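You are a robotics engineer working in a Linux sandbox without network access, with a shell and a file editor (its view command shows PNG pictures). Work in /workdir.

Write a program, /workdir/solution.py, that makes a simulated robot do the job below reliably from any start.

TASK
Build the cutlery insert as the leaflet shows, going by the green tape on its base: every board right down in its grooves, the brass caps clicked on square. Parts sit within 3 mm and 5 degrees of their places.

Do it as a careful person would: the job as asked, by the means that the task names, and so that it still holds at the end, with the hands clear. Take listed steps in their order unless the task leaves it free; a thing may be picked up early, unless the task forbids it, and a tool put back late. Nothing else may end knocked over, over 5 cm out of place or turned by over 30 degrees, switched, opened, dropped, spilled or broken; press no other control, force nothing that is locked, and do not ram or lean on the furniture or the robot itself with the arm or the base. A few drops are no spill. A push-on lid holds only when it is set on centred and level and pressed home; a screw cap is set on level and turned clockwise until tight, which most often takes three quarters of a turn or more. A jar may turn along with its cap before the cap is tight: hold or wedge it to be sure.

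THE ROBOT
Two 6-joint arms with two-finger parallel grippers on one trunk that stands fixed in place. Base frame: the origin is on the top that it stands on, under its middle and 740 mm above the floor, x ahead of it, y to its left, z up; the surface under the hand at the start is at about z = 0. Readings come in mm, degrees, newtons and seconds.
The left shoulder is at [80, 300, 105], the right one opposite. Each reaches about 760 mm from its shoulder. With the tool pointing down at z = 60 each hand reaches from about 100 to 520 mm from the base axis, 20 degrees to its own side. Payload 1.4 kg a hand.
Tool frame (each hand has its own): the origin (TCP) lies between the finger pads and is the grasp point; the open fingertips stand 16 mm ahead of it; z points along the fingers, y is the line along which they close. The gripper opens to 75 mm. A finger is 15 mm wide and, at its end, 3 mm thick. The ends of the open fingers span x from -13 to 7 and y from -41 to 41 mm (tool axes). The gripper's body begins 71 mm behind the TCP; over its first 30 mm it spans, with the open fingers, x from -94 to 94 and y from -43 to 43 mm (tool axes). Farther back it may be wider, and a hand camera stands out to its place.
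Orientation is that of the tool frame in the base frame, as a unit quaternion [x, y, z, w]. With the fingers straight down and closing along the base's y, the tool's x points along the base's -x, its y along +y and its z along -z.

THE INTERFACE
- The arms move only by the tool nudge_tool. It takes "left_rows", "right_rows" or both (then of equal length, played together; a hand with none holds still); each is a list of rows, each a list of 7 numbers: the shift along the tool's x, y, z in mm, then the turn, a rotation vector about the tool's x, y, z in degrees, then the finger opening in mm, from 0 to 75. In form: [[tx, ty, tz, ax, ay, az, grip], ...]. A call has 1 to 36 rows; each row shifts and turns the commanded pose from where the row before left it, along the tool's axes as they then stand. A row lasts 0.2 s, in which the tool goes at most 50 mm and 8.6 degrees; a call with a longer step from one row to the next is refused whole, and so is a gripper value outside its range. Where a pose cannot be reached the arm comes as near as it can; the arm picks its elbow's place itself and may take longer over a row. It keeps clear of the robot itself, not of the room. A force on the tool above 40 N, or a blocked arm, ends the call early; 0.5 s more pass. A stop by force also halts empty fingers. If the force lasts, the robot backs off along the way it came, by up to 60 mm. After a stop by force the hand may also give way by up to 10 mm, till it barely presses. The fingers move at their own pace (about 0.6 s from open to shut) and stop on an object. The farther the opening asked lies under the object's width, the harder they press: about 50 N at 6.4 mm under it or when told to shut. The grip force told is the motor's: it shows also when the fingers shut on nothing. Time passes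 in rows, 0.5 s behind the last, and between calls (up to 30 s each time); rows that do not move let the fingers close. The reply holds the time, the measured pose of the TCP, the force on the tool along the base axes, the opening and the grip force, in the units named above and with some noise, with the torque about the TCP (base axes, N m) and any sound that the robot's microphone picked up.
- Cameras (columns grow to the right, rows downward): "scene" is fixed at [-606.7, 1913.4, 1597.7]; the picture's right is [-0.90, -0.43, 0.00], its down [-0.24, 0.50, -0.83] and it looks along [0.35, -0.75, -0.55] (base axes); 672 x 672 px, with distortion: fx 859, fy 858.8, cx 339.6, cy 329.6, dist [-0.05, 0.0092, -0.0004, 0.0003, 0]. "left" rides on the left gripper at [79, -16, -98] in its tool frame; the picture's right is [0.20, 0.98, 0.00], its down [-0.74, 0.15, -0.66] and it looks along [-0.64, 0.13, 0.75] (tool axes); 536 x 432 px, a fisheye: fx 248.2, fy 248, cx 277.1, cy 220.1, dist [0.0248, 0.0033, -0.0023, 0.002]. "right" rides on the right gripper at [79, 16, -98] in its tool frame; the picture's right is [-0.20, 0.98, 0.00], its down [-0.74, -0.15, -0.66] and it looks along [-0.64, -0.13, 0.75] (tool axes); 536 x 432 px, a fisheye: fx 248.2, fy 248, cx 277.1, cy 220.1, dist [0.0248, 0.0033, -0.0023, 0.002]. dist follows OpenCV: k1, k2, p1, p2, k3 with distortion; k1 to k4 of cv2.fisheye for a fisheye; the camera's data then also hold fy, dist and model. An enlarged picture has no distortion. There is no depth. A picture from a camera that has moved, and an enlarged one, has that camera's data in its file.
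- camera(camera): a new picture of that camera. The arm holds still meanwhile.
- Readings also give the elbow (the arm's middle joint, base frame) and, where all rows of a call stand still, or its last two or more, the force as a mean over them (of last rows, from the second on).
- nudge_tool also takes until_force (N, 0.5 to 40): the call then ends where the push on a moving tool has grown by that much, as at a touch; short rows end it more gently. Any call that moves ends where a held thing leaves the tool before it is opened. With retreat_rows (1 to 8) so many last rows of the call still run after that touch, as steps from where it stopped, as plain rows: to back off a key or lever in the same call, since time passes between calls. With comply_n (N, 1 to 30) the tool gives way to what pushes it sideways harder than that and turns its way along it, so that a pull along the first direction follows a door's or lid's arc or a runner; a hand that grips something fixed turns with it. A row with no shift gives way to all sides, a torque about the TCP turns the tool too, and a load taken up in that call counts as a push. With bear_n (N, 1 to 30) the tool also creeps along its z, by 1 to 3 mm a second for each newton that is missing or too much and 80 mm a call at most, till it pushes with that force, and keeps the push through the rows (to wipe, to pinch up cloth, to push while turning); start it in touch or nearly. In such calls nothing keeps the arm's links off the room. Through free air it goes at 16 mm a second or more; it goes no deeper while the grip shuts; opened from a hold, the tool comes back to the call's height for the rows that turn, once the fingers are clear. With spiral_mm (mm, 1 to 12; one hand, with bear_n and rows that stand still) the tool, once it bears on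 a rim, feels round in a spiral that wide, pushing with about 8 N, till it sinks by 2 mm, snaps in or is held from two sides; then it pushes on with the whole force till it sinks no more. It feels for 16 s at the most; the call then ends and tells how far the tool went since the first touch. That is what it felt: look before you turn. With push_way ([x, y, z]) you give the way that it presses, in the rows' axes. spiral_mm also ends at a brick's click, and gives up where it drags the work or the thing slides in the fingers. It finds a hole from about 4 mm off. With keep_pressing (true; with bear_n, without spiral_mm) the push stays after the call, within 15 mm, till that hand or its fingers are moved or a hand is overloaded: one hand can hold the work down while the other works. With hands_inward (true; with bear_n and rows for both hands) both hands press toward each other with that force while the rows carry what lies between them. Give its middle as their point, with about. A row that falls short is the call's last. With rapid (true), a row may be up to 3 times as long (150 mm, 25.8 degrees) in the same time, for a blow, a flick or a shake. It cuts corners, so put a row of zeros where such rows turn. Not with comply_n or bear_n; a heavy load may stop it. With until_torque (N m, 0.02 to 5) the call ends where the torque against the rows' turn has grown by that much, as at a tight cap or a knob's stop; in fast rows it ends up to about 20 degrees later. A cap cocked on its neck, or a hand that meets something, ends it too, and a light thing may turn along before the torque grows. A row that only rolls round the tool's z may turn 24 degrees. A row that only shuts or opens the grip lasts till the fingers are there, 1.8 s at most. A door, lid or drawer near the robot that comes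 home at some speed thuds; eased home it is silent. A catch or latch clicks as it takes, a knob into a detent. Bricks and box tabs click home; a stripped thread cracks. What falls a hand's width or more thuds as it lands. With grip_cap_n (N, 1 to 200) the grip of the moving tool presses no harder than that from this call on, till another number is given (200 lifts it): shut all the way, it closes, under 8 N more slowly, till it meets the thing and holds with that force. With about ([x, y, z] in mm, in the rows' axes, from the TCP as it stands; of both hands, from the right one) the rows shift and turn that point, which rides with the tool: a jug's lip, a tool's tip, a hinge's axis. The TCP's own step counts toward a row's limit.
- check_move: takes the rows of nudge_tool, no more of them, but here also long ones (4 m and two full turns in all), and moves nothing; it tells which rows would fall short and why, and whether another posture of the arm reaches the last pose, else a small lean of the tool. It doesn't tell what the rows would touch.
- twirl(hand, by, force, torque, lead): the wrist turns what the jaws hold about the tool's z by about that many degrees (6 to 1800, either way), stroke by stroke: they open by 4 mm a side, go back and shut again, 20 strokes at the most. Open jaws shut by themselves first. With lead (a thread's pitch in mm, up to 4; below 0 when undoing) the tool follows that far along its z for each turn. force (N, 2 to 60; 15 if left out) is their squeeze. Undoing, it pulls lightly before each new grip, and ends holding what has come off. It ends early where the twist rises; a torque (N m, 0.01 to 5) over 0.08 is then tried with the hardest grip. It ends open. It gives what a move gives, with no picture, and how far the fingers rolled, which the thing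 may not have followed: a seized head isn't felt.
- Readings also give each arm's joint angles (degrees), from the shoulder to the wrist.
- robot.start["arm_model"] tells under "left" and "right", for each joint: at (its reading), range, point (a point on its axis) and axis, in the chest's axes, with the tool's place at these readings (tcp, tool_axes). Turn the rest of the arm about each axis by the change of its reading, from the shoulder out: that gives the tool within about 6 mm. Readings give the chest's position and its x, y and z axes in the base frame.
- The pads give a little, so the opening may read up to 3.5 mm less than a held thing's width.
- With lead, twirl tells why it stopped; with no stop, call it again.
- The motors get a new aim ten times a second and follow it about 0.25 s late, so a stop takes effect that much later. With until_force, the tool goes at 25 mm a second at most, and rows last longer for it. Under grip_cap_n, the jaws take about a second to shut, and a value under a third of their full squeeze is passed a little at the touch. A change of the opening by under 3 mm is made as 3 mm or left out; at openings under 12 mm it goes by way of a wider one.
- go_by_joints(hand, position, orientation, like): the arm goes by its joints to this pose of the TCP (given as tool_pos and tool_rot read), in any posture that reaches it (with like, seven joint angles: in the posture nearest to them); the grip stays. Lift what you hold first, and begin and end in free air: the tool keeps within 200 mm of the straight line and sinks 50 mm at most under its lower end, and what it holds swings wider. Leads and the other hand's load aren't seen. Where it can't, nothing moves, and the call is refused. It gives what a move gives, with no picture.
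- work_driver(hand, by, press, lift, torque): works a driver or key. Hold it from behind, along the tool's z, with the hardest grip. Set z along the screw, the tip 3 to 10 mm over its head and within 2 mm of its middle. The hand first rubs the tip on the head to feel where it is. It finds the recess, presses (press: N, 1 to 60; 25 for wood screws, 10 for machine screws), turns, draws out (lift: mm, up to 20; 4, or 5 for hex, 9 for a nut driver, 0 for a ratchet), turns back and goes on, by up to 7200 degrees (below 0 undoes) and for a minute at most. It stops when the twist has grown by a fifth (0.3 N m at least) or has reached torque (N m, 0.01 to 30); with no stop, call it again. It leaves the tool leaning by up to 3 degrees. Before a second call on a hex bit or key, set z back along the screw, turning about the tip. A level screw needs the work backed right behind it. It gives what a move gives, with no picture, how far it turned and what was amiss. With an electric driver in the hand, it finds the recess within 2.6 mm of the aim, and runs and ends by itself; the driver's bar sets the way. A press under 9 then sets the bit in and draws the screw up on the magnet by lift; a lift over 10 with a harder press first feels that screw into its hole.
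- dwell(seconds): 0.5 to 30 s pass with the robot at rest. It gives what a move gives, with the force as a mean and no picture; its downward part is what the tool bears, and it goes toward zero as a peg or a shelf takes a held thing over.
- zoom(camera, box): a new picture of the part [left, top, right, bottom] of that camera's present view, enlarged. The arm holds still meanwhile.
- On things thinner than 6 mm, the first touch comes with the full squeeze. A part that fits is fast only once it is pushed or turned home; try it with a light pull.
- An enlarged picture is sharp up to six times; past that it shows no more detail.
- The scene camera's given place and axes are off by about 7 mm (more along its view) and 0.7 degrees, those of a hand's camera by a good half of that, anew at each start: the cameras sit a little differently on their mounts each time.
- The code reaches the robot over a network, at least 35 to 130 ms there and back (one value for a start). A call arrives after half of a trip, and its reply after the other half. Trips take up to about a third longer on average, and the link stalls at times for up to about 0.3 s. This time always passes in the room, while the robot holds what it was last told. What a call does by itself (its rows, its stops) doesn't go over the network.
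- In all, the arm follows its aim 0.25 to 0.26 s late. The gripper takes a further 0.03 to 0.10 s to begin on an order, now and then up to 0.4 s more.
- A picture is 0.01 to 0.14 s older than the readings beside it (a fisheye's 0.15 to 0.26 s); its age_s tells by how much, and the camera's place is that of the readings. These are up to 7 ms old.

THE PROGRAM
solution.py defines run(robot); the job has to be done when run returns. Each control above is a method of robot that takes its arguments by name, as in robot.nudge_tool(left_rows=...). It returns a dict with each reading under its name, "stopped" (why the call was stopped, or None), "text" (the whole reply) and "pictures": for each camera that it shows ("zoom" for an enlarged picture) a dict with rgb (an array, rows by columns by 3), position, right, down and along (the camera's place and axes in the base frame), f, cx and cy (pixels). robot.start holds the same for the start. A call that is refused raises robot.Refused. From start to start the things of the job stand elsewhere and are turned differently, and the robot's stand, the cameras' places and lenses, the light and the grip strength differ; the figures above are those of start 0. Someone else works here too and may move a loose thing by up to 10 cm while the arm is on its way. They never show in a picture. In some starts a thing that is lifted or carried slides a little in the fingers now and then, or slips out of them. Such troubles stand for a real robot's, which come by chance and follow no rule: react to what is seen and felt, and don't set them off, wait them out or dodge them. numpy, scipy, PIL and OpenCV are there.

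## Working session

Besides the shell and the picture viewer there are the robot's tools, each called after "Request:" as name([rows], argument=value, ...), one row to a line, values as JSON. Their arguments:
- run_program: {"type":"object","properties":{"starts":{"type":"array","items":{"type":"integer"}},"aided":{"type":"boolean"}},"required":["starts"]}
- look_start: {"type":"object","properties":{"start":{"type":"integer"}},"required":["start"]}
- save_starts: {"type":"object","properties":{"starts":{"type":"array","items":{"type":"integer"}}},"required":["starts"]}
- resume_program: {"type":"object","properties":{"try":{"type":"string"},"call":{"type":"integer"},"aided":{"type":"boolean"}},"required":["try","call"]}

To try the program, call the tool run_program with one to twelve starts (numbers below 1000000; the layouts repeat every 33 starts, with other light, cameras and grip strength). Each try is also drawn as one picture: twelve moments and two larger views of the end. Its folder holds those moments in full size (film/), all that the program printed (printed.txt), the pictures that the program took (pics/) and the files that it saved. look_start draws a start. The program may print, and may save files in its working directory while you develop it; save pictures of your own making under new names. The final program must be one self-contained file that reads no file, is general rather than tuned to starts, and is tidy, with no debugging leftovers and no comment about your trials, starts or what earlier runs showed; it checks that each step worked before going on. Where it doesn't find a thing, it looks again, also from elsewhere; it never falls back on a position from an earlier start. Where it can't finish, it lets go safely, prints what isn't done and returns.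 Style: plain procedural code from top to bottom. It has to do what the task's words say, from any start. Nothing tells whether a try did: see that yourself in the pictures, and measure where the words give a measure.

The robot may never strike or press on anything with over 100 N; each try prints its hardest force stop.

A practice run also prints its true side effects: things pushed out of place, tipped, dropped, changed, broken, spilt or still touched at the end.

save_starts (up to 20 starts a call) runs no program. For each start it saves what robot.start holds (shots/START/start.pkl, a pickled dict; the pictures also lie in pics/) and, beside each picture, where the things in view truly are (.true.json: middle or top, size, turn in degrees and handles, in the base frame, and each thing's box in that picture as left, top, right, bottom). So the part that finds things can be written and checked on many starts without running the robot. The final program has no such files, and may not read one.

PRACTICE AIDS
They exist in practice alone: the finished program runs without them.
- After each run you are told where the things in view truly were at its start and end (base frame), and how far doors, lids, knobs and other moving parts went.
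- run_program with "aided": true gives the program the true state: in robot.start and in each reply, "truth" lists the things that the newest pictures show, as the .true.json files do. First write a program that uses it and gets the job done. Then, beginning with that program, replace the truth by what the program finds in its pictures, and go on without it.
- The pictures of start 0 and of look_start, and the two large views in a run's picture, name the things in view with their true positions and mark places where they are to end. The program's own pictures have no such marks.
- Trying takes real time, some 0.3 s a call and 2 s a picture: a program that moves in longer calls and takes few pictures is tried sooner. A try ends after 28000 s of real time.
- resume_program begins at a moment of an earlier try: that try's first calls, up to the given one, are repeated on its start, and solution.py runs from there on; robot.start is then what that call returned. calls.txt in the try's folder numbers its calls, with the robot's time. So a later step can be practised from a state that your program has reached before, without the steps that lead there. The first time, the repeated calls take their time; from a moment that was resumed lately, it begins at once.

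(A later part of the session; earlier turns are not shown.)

```bash
cd /workdir && ls start0/pics shots/2 shots/2/pics runs runs/007_start2 && cat lib.py | head -80 && cat mont.py
```

```text
runs:
002_start1
003_start2
004_start2
005_start2
006_start2
007_start2
008_start14
008_start2

runs/007_start2:
calls.txt
film
film.png
log.pkl
pics
printed.txt
solution.py

shots/2:
pics
start.pkl

shots/2/pics:
000_left.json
000_left.png
000_left.true.json
000_right.json
000_right.png
000_right.true.json
000_scene.json
000_scene.png
000_scene.true.json

start0/pics:
000_left.json
000_left.png
000_right.json
000_right.png
000_scene.json
000_scene.png
import numpy as np, cv2, pickle
from scipy.spatial.transform import Rotation as Rot
np.set_printoptions(precision=2,suppress=True,linewidth=200)
SIDE={'left':1,'right':-1}
LO=np.array([-148,-88,2,-88,2,-118.]);HI=np.array([173,118,175,88,178,118.])
def rv(v): return Rot.from_rotvec(np.radians(v)).as_matrix()
def vr(R): return np.degrees(Rot.from_matrix(R).as_rotvec())
def pose(R,p):
    T=np.eye(4);T[:3,:3]=R;T[:3,3]=p;return T
inv=np.linalg.inv
DOWN=np.diag([-1.,1,-1])
def down(p,yaw=0,pitch=0,roll=0):
    """pitch>0 leans the fingers away from the camera side"""
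    return pose(rv([0,0,yaw])@DOWN@rv([0,-pitch,0])@rv([roll,0,0]),p)
def fk(hand,q):
    s=SIDE[hand];q=np.asarray(q,float)
    Z=rv([0,0,-s*q[0]]);a=np.radians([q[1],q[1]+q[2]-13.76,q[1]+q[2]+q[3]])
    W=np.array([60,300*s,105])+Z@np.array([20+np.sin(a)@[264,252.3,74],0,np.cos(a)@[264,252.3,74]])
    R=Z@rv([0,q[1]+q[2]+q[3],0])@rv([s*(90-q[4]),0,0])@rv([0,0,-s*q[5]])
    return pose(R,W-R@[-44,0,-166.3])
def ik(hand,T):
    s=SIDE[hand];R=T[:3,:3];W=T[:3,3]+R@[-44,0,-166.3]-[60,300*s,105]
    az=np.degrees(np.arctan2(W[1],W[0]));M=rv([0,0,-az])@R
    a3,r,y=Rot.from_matrix(M).as_euler('YXZ',degrees=True);a3%=360
    u=np.hypot(W[0],W[1])-20-74*np.sin(np.radians(a3));w=W[2]-74*np.cos(np.radians(a3))
    c=(u*u+w*w-264**2-252.3**2)/(2*264*252.3)
    if abs(c)>1: return None
    e=np.arccos(c);a1=np.degrees(np.arctan2(u,w)-np.arctan2(252.3*np.sin(e),264+252.3*c));q3=np.degrees(e)+13.76
    return np.array([-s*az,a1,q3,a3-a1-q3,90-s*r,-s*y])
def margin(hand,T):
    q=ik(hand,T)
    return -99 if q is None else min((q-LO).min(),(HI-q).min(),q[2]-24)
def campose(p): return pose(np.c_[p['right'],p['down'],p['along']],p['position'])
class Ses:
    def __init__(s,robot):
        s.r=robot;s.last=robot.start;s.grip={h:75 for h in SIDE};s.cam={};s.log=[]
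        for h in SIDE:
            if h in robot.start['pictures']: s.cam[h]=inv(s.tool(h))@campose(robot.start['pictures'][h])
    def tool(s,h): return pose(Rot.from_quat(s.last[h+'_tool_rot']).as_matrix(),s.last[h+'_tool_pos'])
    def q(s,h): return np.delete(s.last[h+'_joint angles'],2)
    def rows(s,h,rows,**k):
        s.last=s.r.nudge_tool(**{h+'_rows':[[float(x) for x in r] for r in rows]},**k);s.grip[h]=rows[-1][6]
        if s.last['stopped']: print('stopped',s.last['stopped'])
        return s.last
    def path(s,h,Ts,grip=None,still=0,**k):
        g=s.grip[h] if grip is None else grip;A=s.tool(h);rows=[]
        for B in Ts:
            D=inv(A)@B;rows.append([*D[:3,3],*vr(D[:3,:3]),g]);A=B
        rows+=[[0]*6+[g]]*still
        for i in range(0,len(rows),36): s.rows(h,rows[i:i+36],**k)
    def line(s,h,B,step=30,**k):
        A=s.tool(h);w=vr(A[:3,:3].T@B[:3,:3]);d=B[:3,3]-A[:3,3]
        n=int(max(np.linalg.norm(d)/step,np.linalg.norm(w)/7))+1
        s.path(h,[pose(A[:3,:3]@rv(w*i/n),A[:3,3]+d*i/n) for i in range(1,n+1)],**k)
    def joint(s,h,B,**k):
        a=ik(h,s.tool(h));b=ik(h,B);assert margin(h,B)>0,(b,)
        n=2
        while 1:
            Ts=[fk(h,a+(b-a)*i/n) for i in range(n+1)]
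            if all(np.linalg.norm((inv(x)@y)[:3,3])<40 and np.linalg.norm(vr((inv(x)@y)[:3,:3]))<8 for x,y in zip(Ts,Ts[1:])):break
            n+=1
        s.path(h,Ts[1:],**k)
    def zoom(s,h,box):
        r=s.r.zoom(camera=h,box=[int(round(b)) for b in box]);p=dict(r['pictures']['zoom'])
        p.update(hand=h,tool=s.tool(h) if h in SIDE else None,q=s.q(h) if h in SIDE else None,opening=s.last.get(h+'_opening'),truth=r.get('truth'));s.log.append(p);return p
    def pix(s,h,P):
        c=(inv(s.tool(h)@s.cam[h])@np.r_[P,1])[:3];r=np.hypot(c[0],c[1]);t=np.arctan2(r,c[2])
        return np.array([277.1,220.1])+248.2*t*(1+.0248*t*t)*c[:2]/r
    def look(s,h,P,half):
        u=s.pix(h,P);return s.zoom(h,[u[0]-half,u[1]-half,u[0]+half,u[1]+half])
    def save(s): pickle.dump(s.log,open('log.pkl','wb'))
import sys,cv2,numpy as np
# usage: mont.py out cols scale files...
out,cols,sc=sys.argv[1],int(sys.argv[2]),float(sys.argv[3])
ims=[]
for f in sys.argv[4:]:
    im=cv2.imread(f)
    if sc!=1: im=cv2.resize(im,None,fx=sc,fy=sc,interpolation=cv2.INTER_AREA if sc<1 else cv2.INTER_CUBIC)
    cv2.putText(im,f.split('/')[-1][:-4],(4,16),0,0.55,(0,255,255),1,cv2.LINE_AA)
    ims.append(im)
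H=max(i.shape[0] for i in ims);W=max(i.shape[1] for i in ims)
rows=(len(ims)+cols-1)//cols
M=np.zeros((rows*H,cols*W,3),np.uint8)
for k,i in enumerate(ims):
    r,c=divmod(k,cols);M[r*H:r*H+i.shape[0],c*W:c*W+i.shape[1]]=i
cv2.imwrite(out,M)
```

View /workdir/start0/pics/000_scene.png

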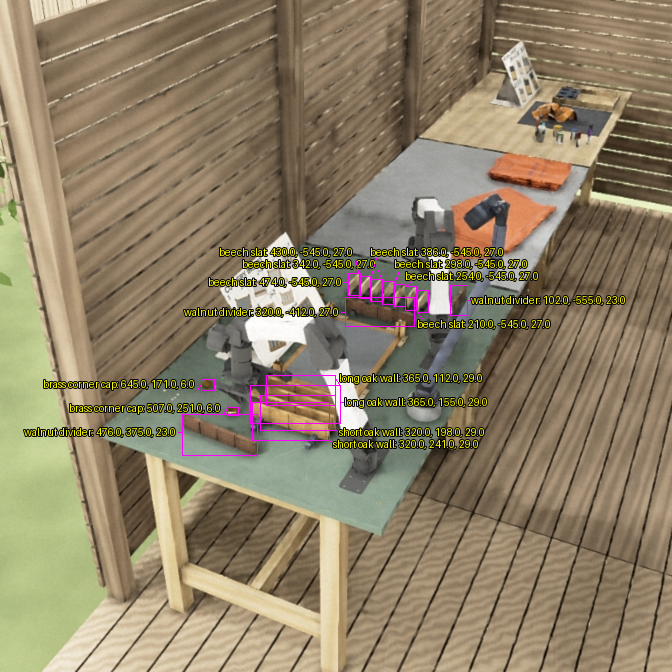

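```bash
cd /workdir && ls runs/007_start2/pics runs/005_start2/pics runs/003_start2/pics runs/004_start2/pics runs/006_start2/pics | grep -v json | tr '\n' ' '; ls pics; cat runs/007_start2/solution.py; cat runs/005_start2/solution.py
```

```text
runs/003_start2/pics: 000_left.png 000_right.png 000_scene.png 001_zoom.png 002_zoom.png 003_zoom.png 004_zoom.png 005_zoom.png 006_zoom.png 007_zoom.png 008_zoom.png  runs/004_start2/pics: 000_left.png 000_right.png 000_scene.png 048_right.png 049_zoom.png 050_zoom.png 051_zoom.png 052_zoom.png 053_zoom.png 054_zoom.png 056_zoom.png  runs/005_start2/pics: 000_left.png 000_right.png 000_scene.png 003_zoom.png 004_zoom.png 005_zoom.png 009_zoom.png 010_zoom.png 014_zoom.png 017_zoom.png 018_zoom.png 019_zoom.png 023_zoom.png 024_zoom.png 025_zoom.png 029_zoom.png 030_zoom.png 031_zoom.png 034_zoom.png 038_zoom.png 039_zoom.png 040_zoom.png 044_zoom.png 045_zoom.png 046_zoom.png  runs/006_start2/pics: 000_left.png 000_right.png 000_scene.png 005_zoom.png 007_zoom.png 009_zoom.png 012_zoom.png 014_zoom.png 016_zoom.png 023_zoom.png 025_zoom.png 027_zoom.png 030_zoom.png 032_zoom.png 034_zoom.png 042_zoom.png 046_zoom.png  runs/007_start2/pics: 000_left.png 000_right.png 000_scene.png 005_zoom.png 007_zoom.png 009_zoom.png 012_zoom.png 014_zoom.png 016_zoom.png 023_zoom.png 025_zoom.png 027_zoom.png 030_zoom.png 032_zoom.png 034_zoom.png 042_zoom.png 046_zoom.png 052_zoom.png 056_zoom.png 059_zoom.png 063_zoom.png 066_zoom.png 070_zoom.png 073_zoom.png 077_zoom.png 081_zoom.png 084_zoom.png 088_zoom.png 091_zoom.png 095_zoom.png 098_zoom.png 102_zoom.png 106_zoom.png 109_zoom.png 113_zoom.png 116_zoom.png 120_zoom.png 123_zoom.png 126_zoom.png 130_zoom.png 136_zoom.png 139_zoom.png 143_zoom.png 146_zoom.png 149_zoom.png 153_zoom.png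 156_zoom.png 160_zoom.png 163_zoom.png 166_zoom.png 170_zoom.png 173_zoom.png 176_zoom.png 180_zoom.png 183_zoom.png 186_zoom.png 190_zoom.png 193_zoom.png 196_zoom.png 200_zoom.png 203_zoom.png 206_zoom.png import sys; sys.path.insert(0,'/workdir')
from lib import *
def run(robot):
    S=Ses(robot)
    def at(h,T,z=True):
        S.joint(h,T,still=2);S.line(h,T,still=2)
        if z:S.zoom(h,[90,10,470,330])
    for h in SIDE:
        at(h,down([350,SIDE[h]*130,150],-SIDE[h]*40,15),False)
        for g in (75,50,30,12,6,0):
            S.rows(h,[[0]*6+[g]]*5);S.zoom(h,[140,130,420,360]);print(S.last[h+'_opening'])
        S.rows(h,[[0]*6+[75]]*3)
    at('left',down([300,260,160],0,10),False)
    at('right',down([300,-60,170],90,50),False)
    S.look('right',S.tool('left')@[0,0,-60,1] [:] [:4] @np.eye(4)[:,:3] if 0 else (S.tool('left')@[0,0,-60,1])[:3],110)
    at('left',down([300,200,160],-90,10),False)
    S.look('right',(S.tool('left')@[0,0,-60,1])[:3],110)
    at('left',down([300,300,160],0,20),False)
    at('right',down([330,-60,150],0,15),False)
    S.zoom('scene',[280,120,460,300])
    rng=np.random.default_rng(0)
    for h in ('right','left'):
        n=0
        while n<22:
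            T=down([rng.uniform(220,450),rng.uniform(-140,230),rng.uniform(100,180)],rng.uniform(-180,180),rng.uniform(-5,30),rng.uniform(-8,8))
            c=T@[79,0,-98,1]
            if margin(h,T)<3 or np.linalg.norm((c[:2]+(T[:2,3]-c[:2])*1.5-[325,43]))>150 or c[0]<160: continue
            q=ik(h,T)
            if abs(q[5]-S.q(h)[5])>150: continue
            at(h,T);n+=1
        at(h,down([330,SIDE[h]*380,160],0,20),False)
    S.save()
import sys; sys.path.insert(0,'/workdir')
from lib import *
def run(robot):
    S=Ses(robot);h='right'
    def at(h,T):
        S.joint(h,T,still=2);S.line(h,T,still=2);print(S.tool(h)[:3,3],S.q(h));S.zoom(h,[90,30,470,410])
    at(h,down([400,-250,130],0,15))
    S.look(h,[510,-224,6],50); S.look(h,[451,-147,60],50)
    at(h,down([390,-170,130],90,20))
    S.look(h,[451,-147,60],50)
    at(h,down([400,-300,130],0,15))
    at(h,down([420,-150,100],-30,0))
    S.look(h,[451,-147,60],50);S.look(h,[445,-212,25],50)
    at(h,down([370,-180,120],-70,20))
    S.look(h,[445,-212,25],50);S.look(h,[380,-212,25],50)
    at(h,down([430,-420,90],0,20))
    S.look(h,[474,-300,25],50);S.look(h,[445,-255,25],50)
    h='left'
    at(h,down([330,400,130],0,15))
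    at(h,down([450,400,130],0,15))
    S.look(h,[441,398,50],50);S.look(h,[546,355,30],50)
    at(h,down([450,270,120],70,20))
    S.look(h,[546,312,25],50);S.look(h,[460,312,25],50)
    S.save()
```

```bash
cd /workdir && python3 mont.py /tmp/m.png 5 0.55 $(for i in 0 1 2 3 4 5 6 7 8 9 10 11 12 13 14 15 16 17 18 19; do cp shots/$i/pics/000_scene.png /tmp/s$i.png; echo /tmp/s$i.png; done)
```

```text
(no output)
```

View /tmp/m.png

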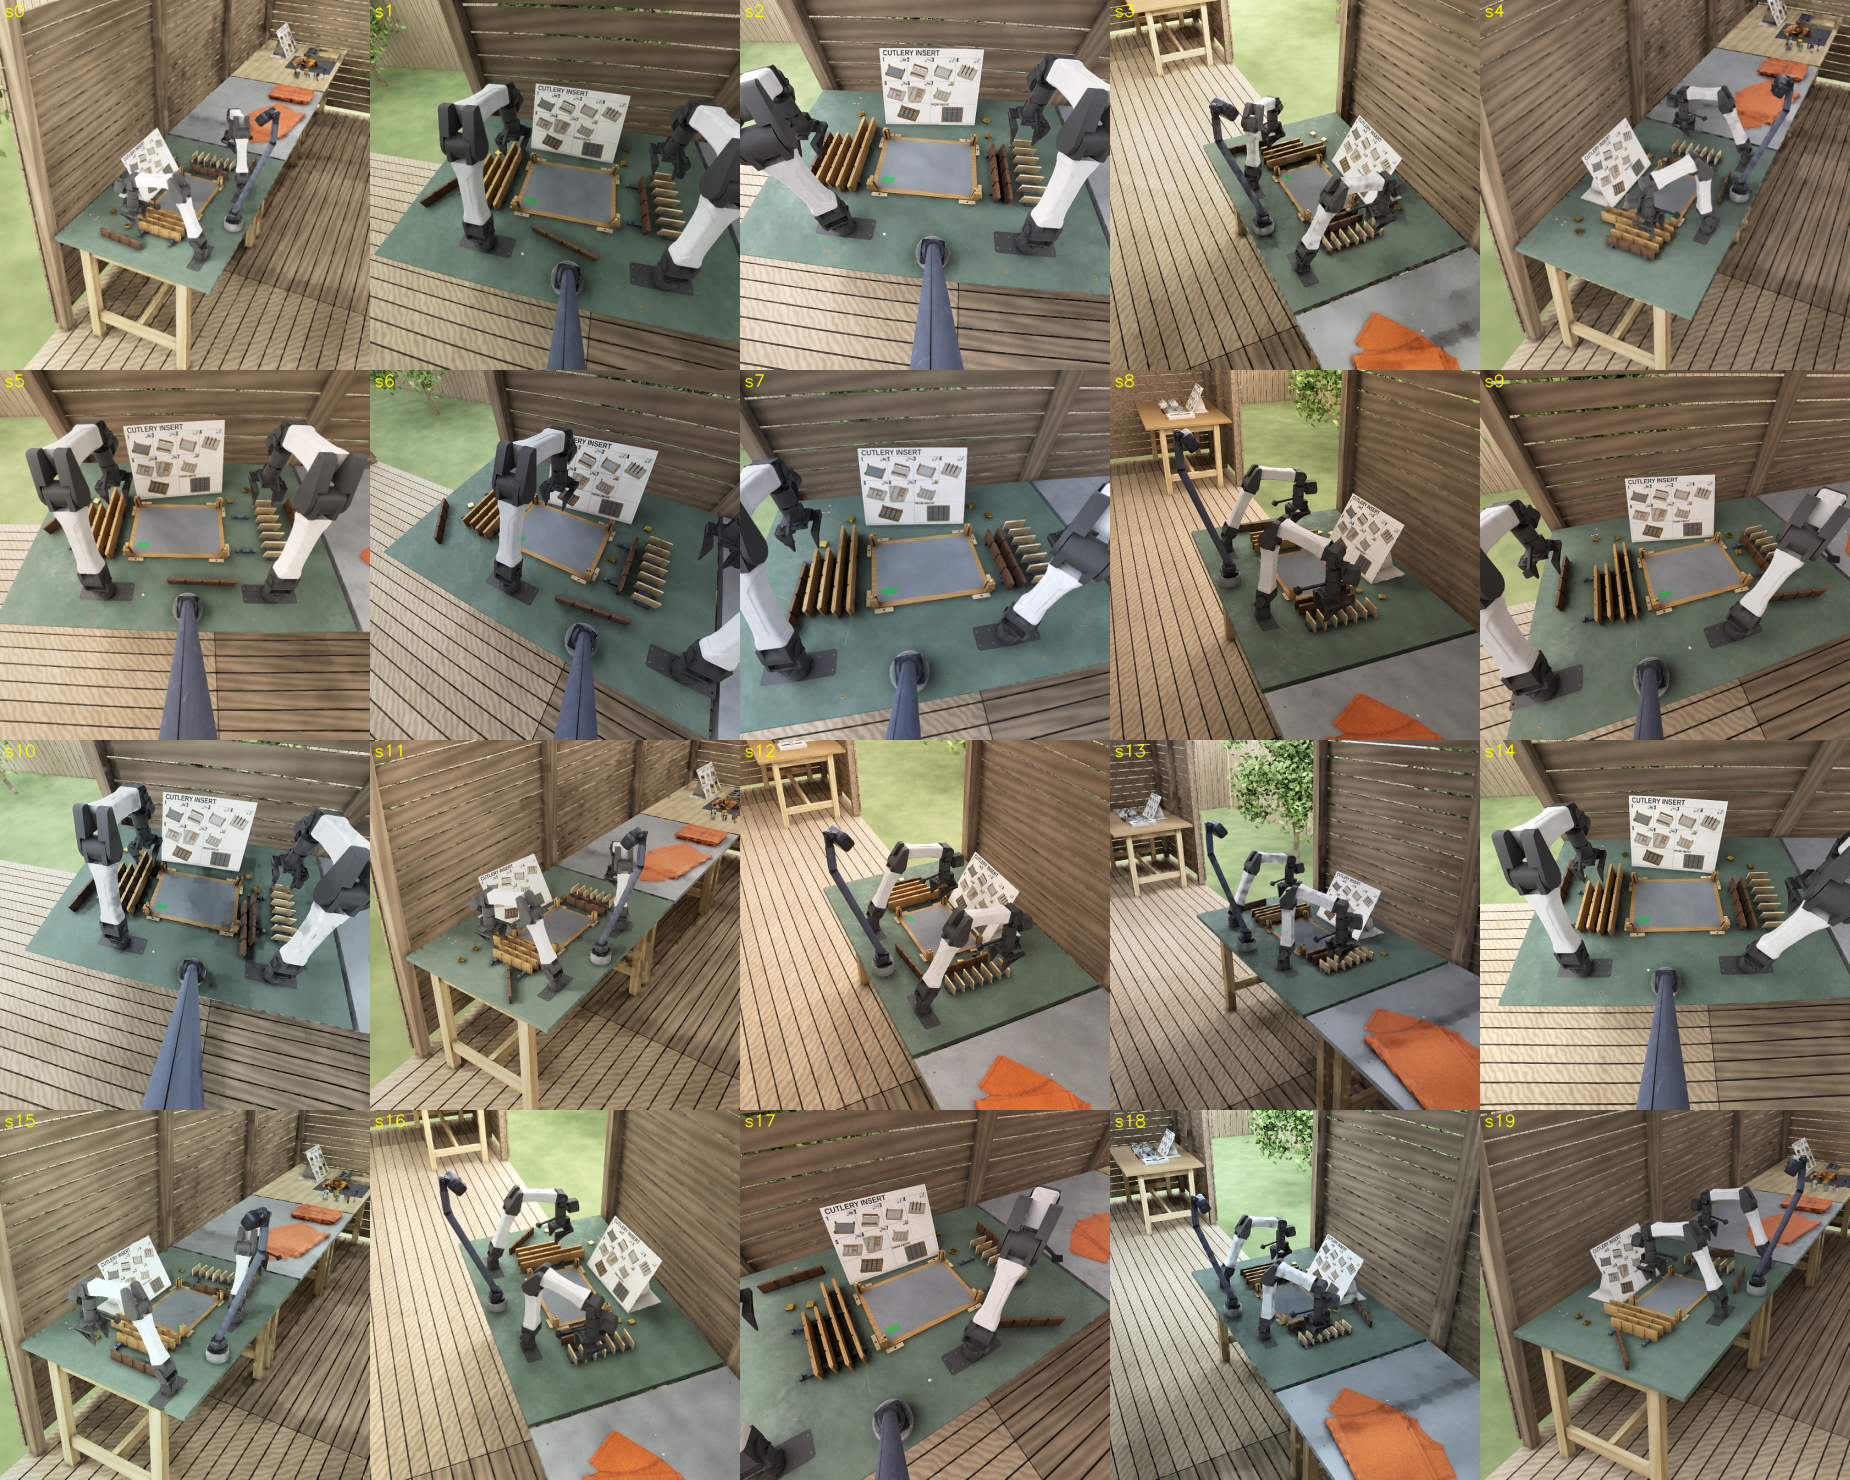

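```bash
cd /workdir/runs/005_start2/pics && python3 ../../../mont.py /tmp/m2.png 4 0.75 003_zoom.png 004_zoom.png 005_zoom.png 009_zoom.png 014_zoom.png 017_zoom.png 023_zoom.png 029_zoom.png 030_zoom.png 034_zoom.png 038_zoom.png 044_zoom.png
```

```text
(no output)
```

View /tmp/m2.png

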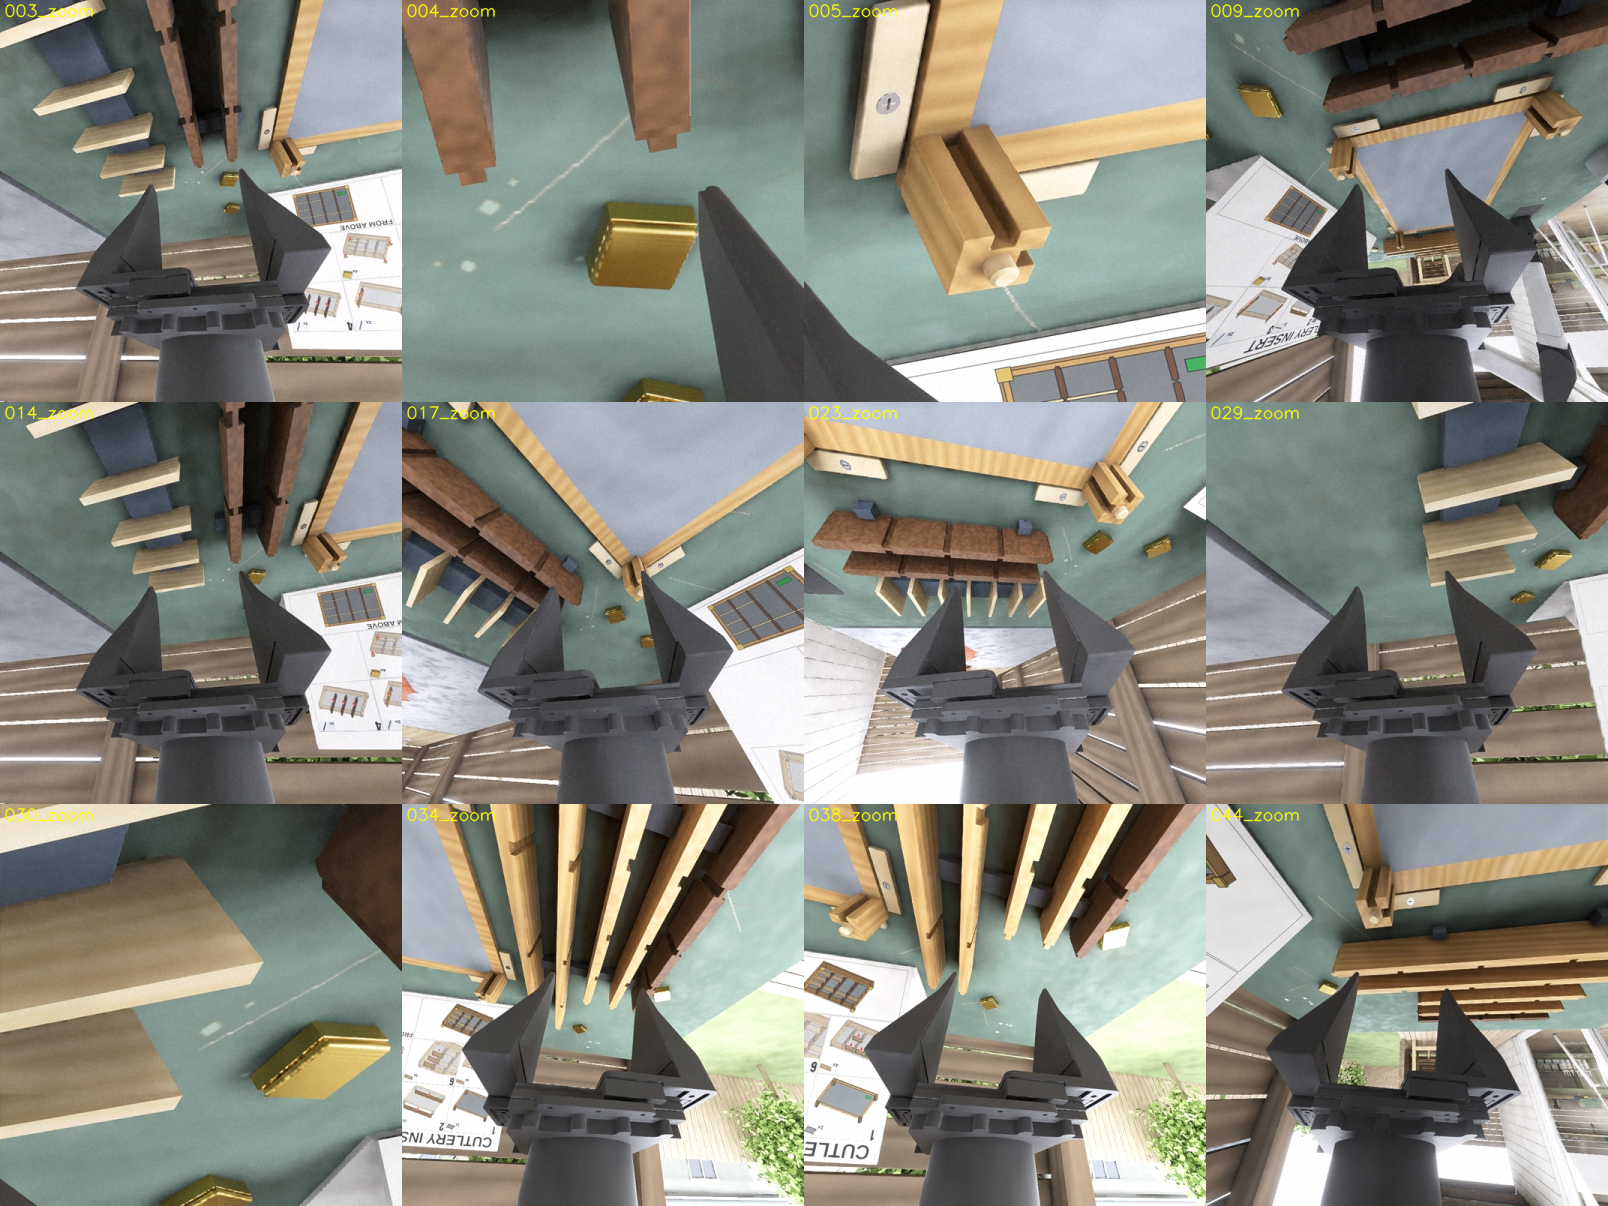

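```bash
cd /workdir && cat > /tmp/leaf.py <<'E'
import cv2,numpy as np
c={1:(592,148),2:(940,110),5:(182,487),6:(610,505),7:(935,512),9:(1690,530),10:(220,859),14:(1693,859),17:(905,1252)}
ims=[]
for s,(x,y) in c.items():
    r,k=divmod(s,5);x=(x-k*370)/0.55;y=(y-r*370)/0.55
    im=cv2.imread(f'shots/{s}/pics/000_scene.png');x=int(x);y=int(y)
    ims.append(cv2.resize(im[y-25:y+25,x-35:x+35],None,fx=7,fy=7,interpolation=cv2.INTER_CUBIC))
cv2.imwrite('/tmp/m.png',np.vstack([np.hstack(ims[i:i+3]) for i in (0,3,6)]))
E
python3 /tmp/leaf.py
```

```text
(no output)
```

View /tmp/m.png

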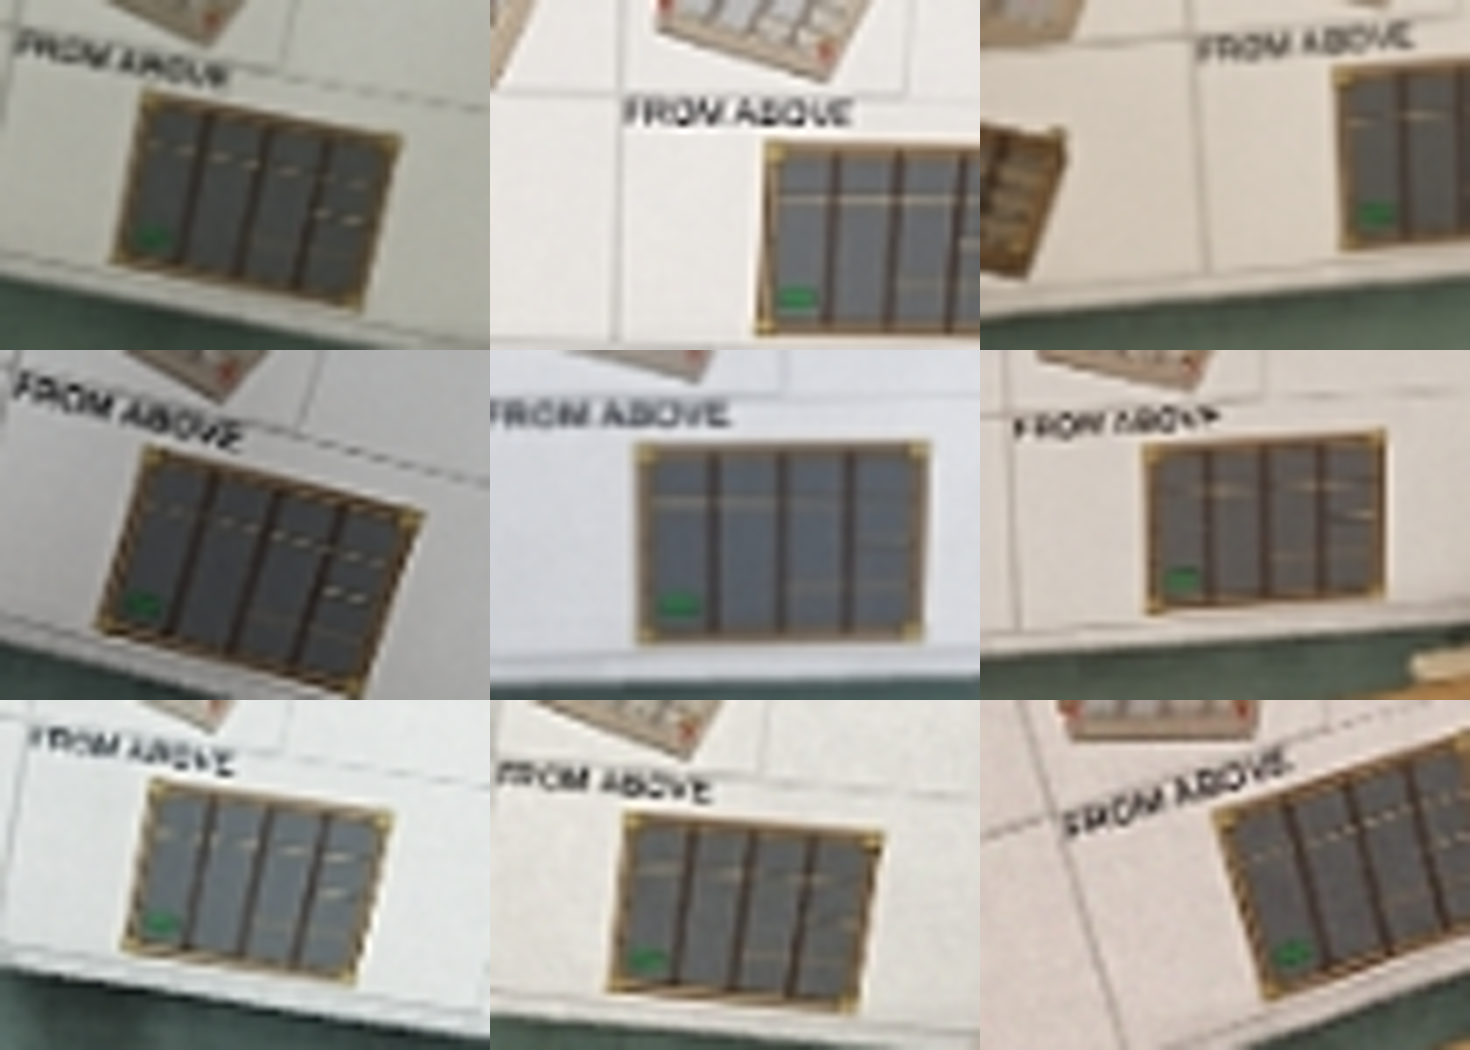

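```bash
cd /workdir && cd runs/007_start2/pics && python3 ../../../mont.py /tmp/m2.png 3 0.9 005_zoom.png 009_zoom.png 014_zoom.png 023_zoom.png 042_zoom.png 046_zoom.png
```

```text
(no output)
```

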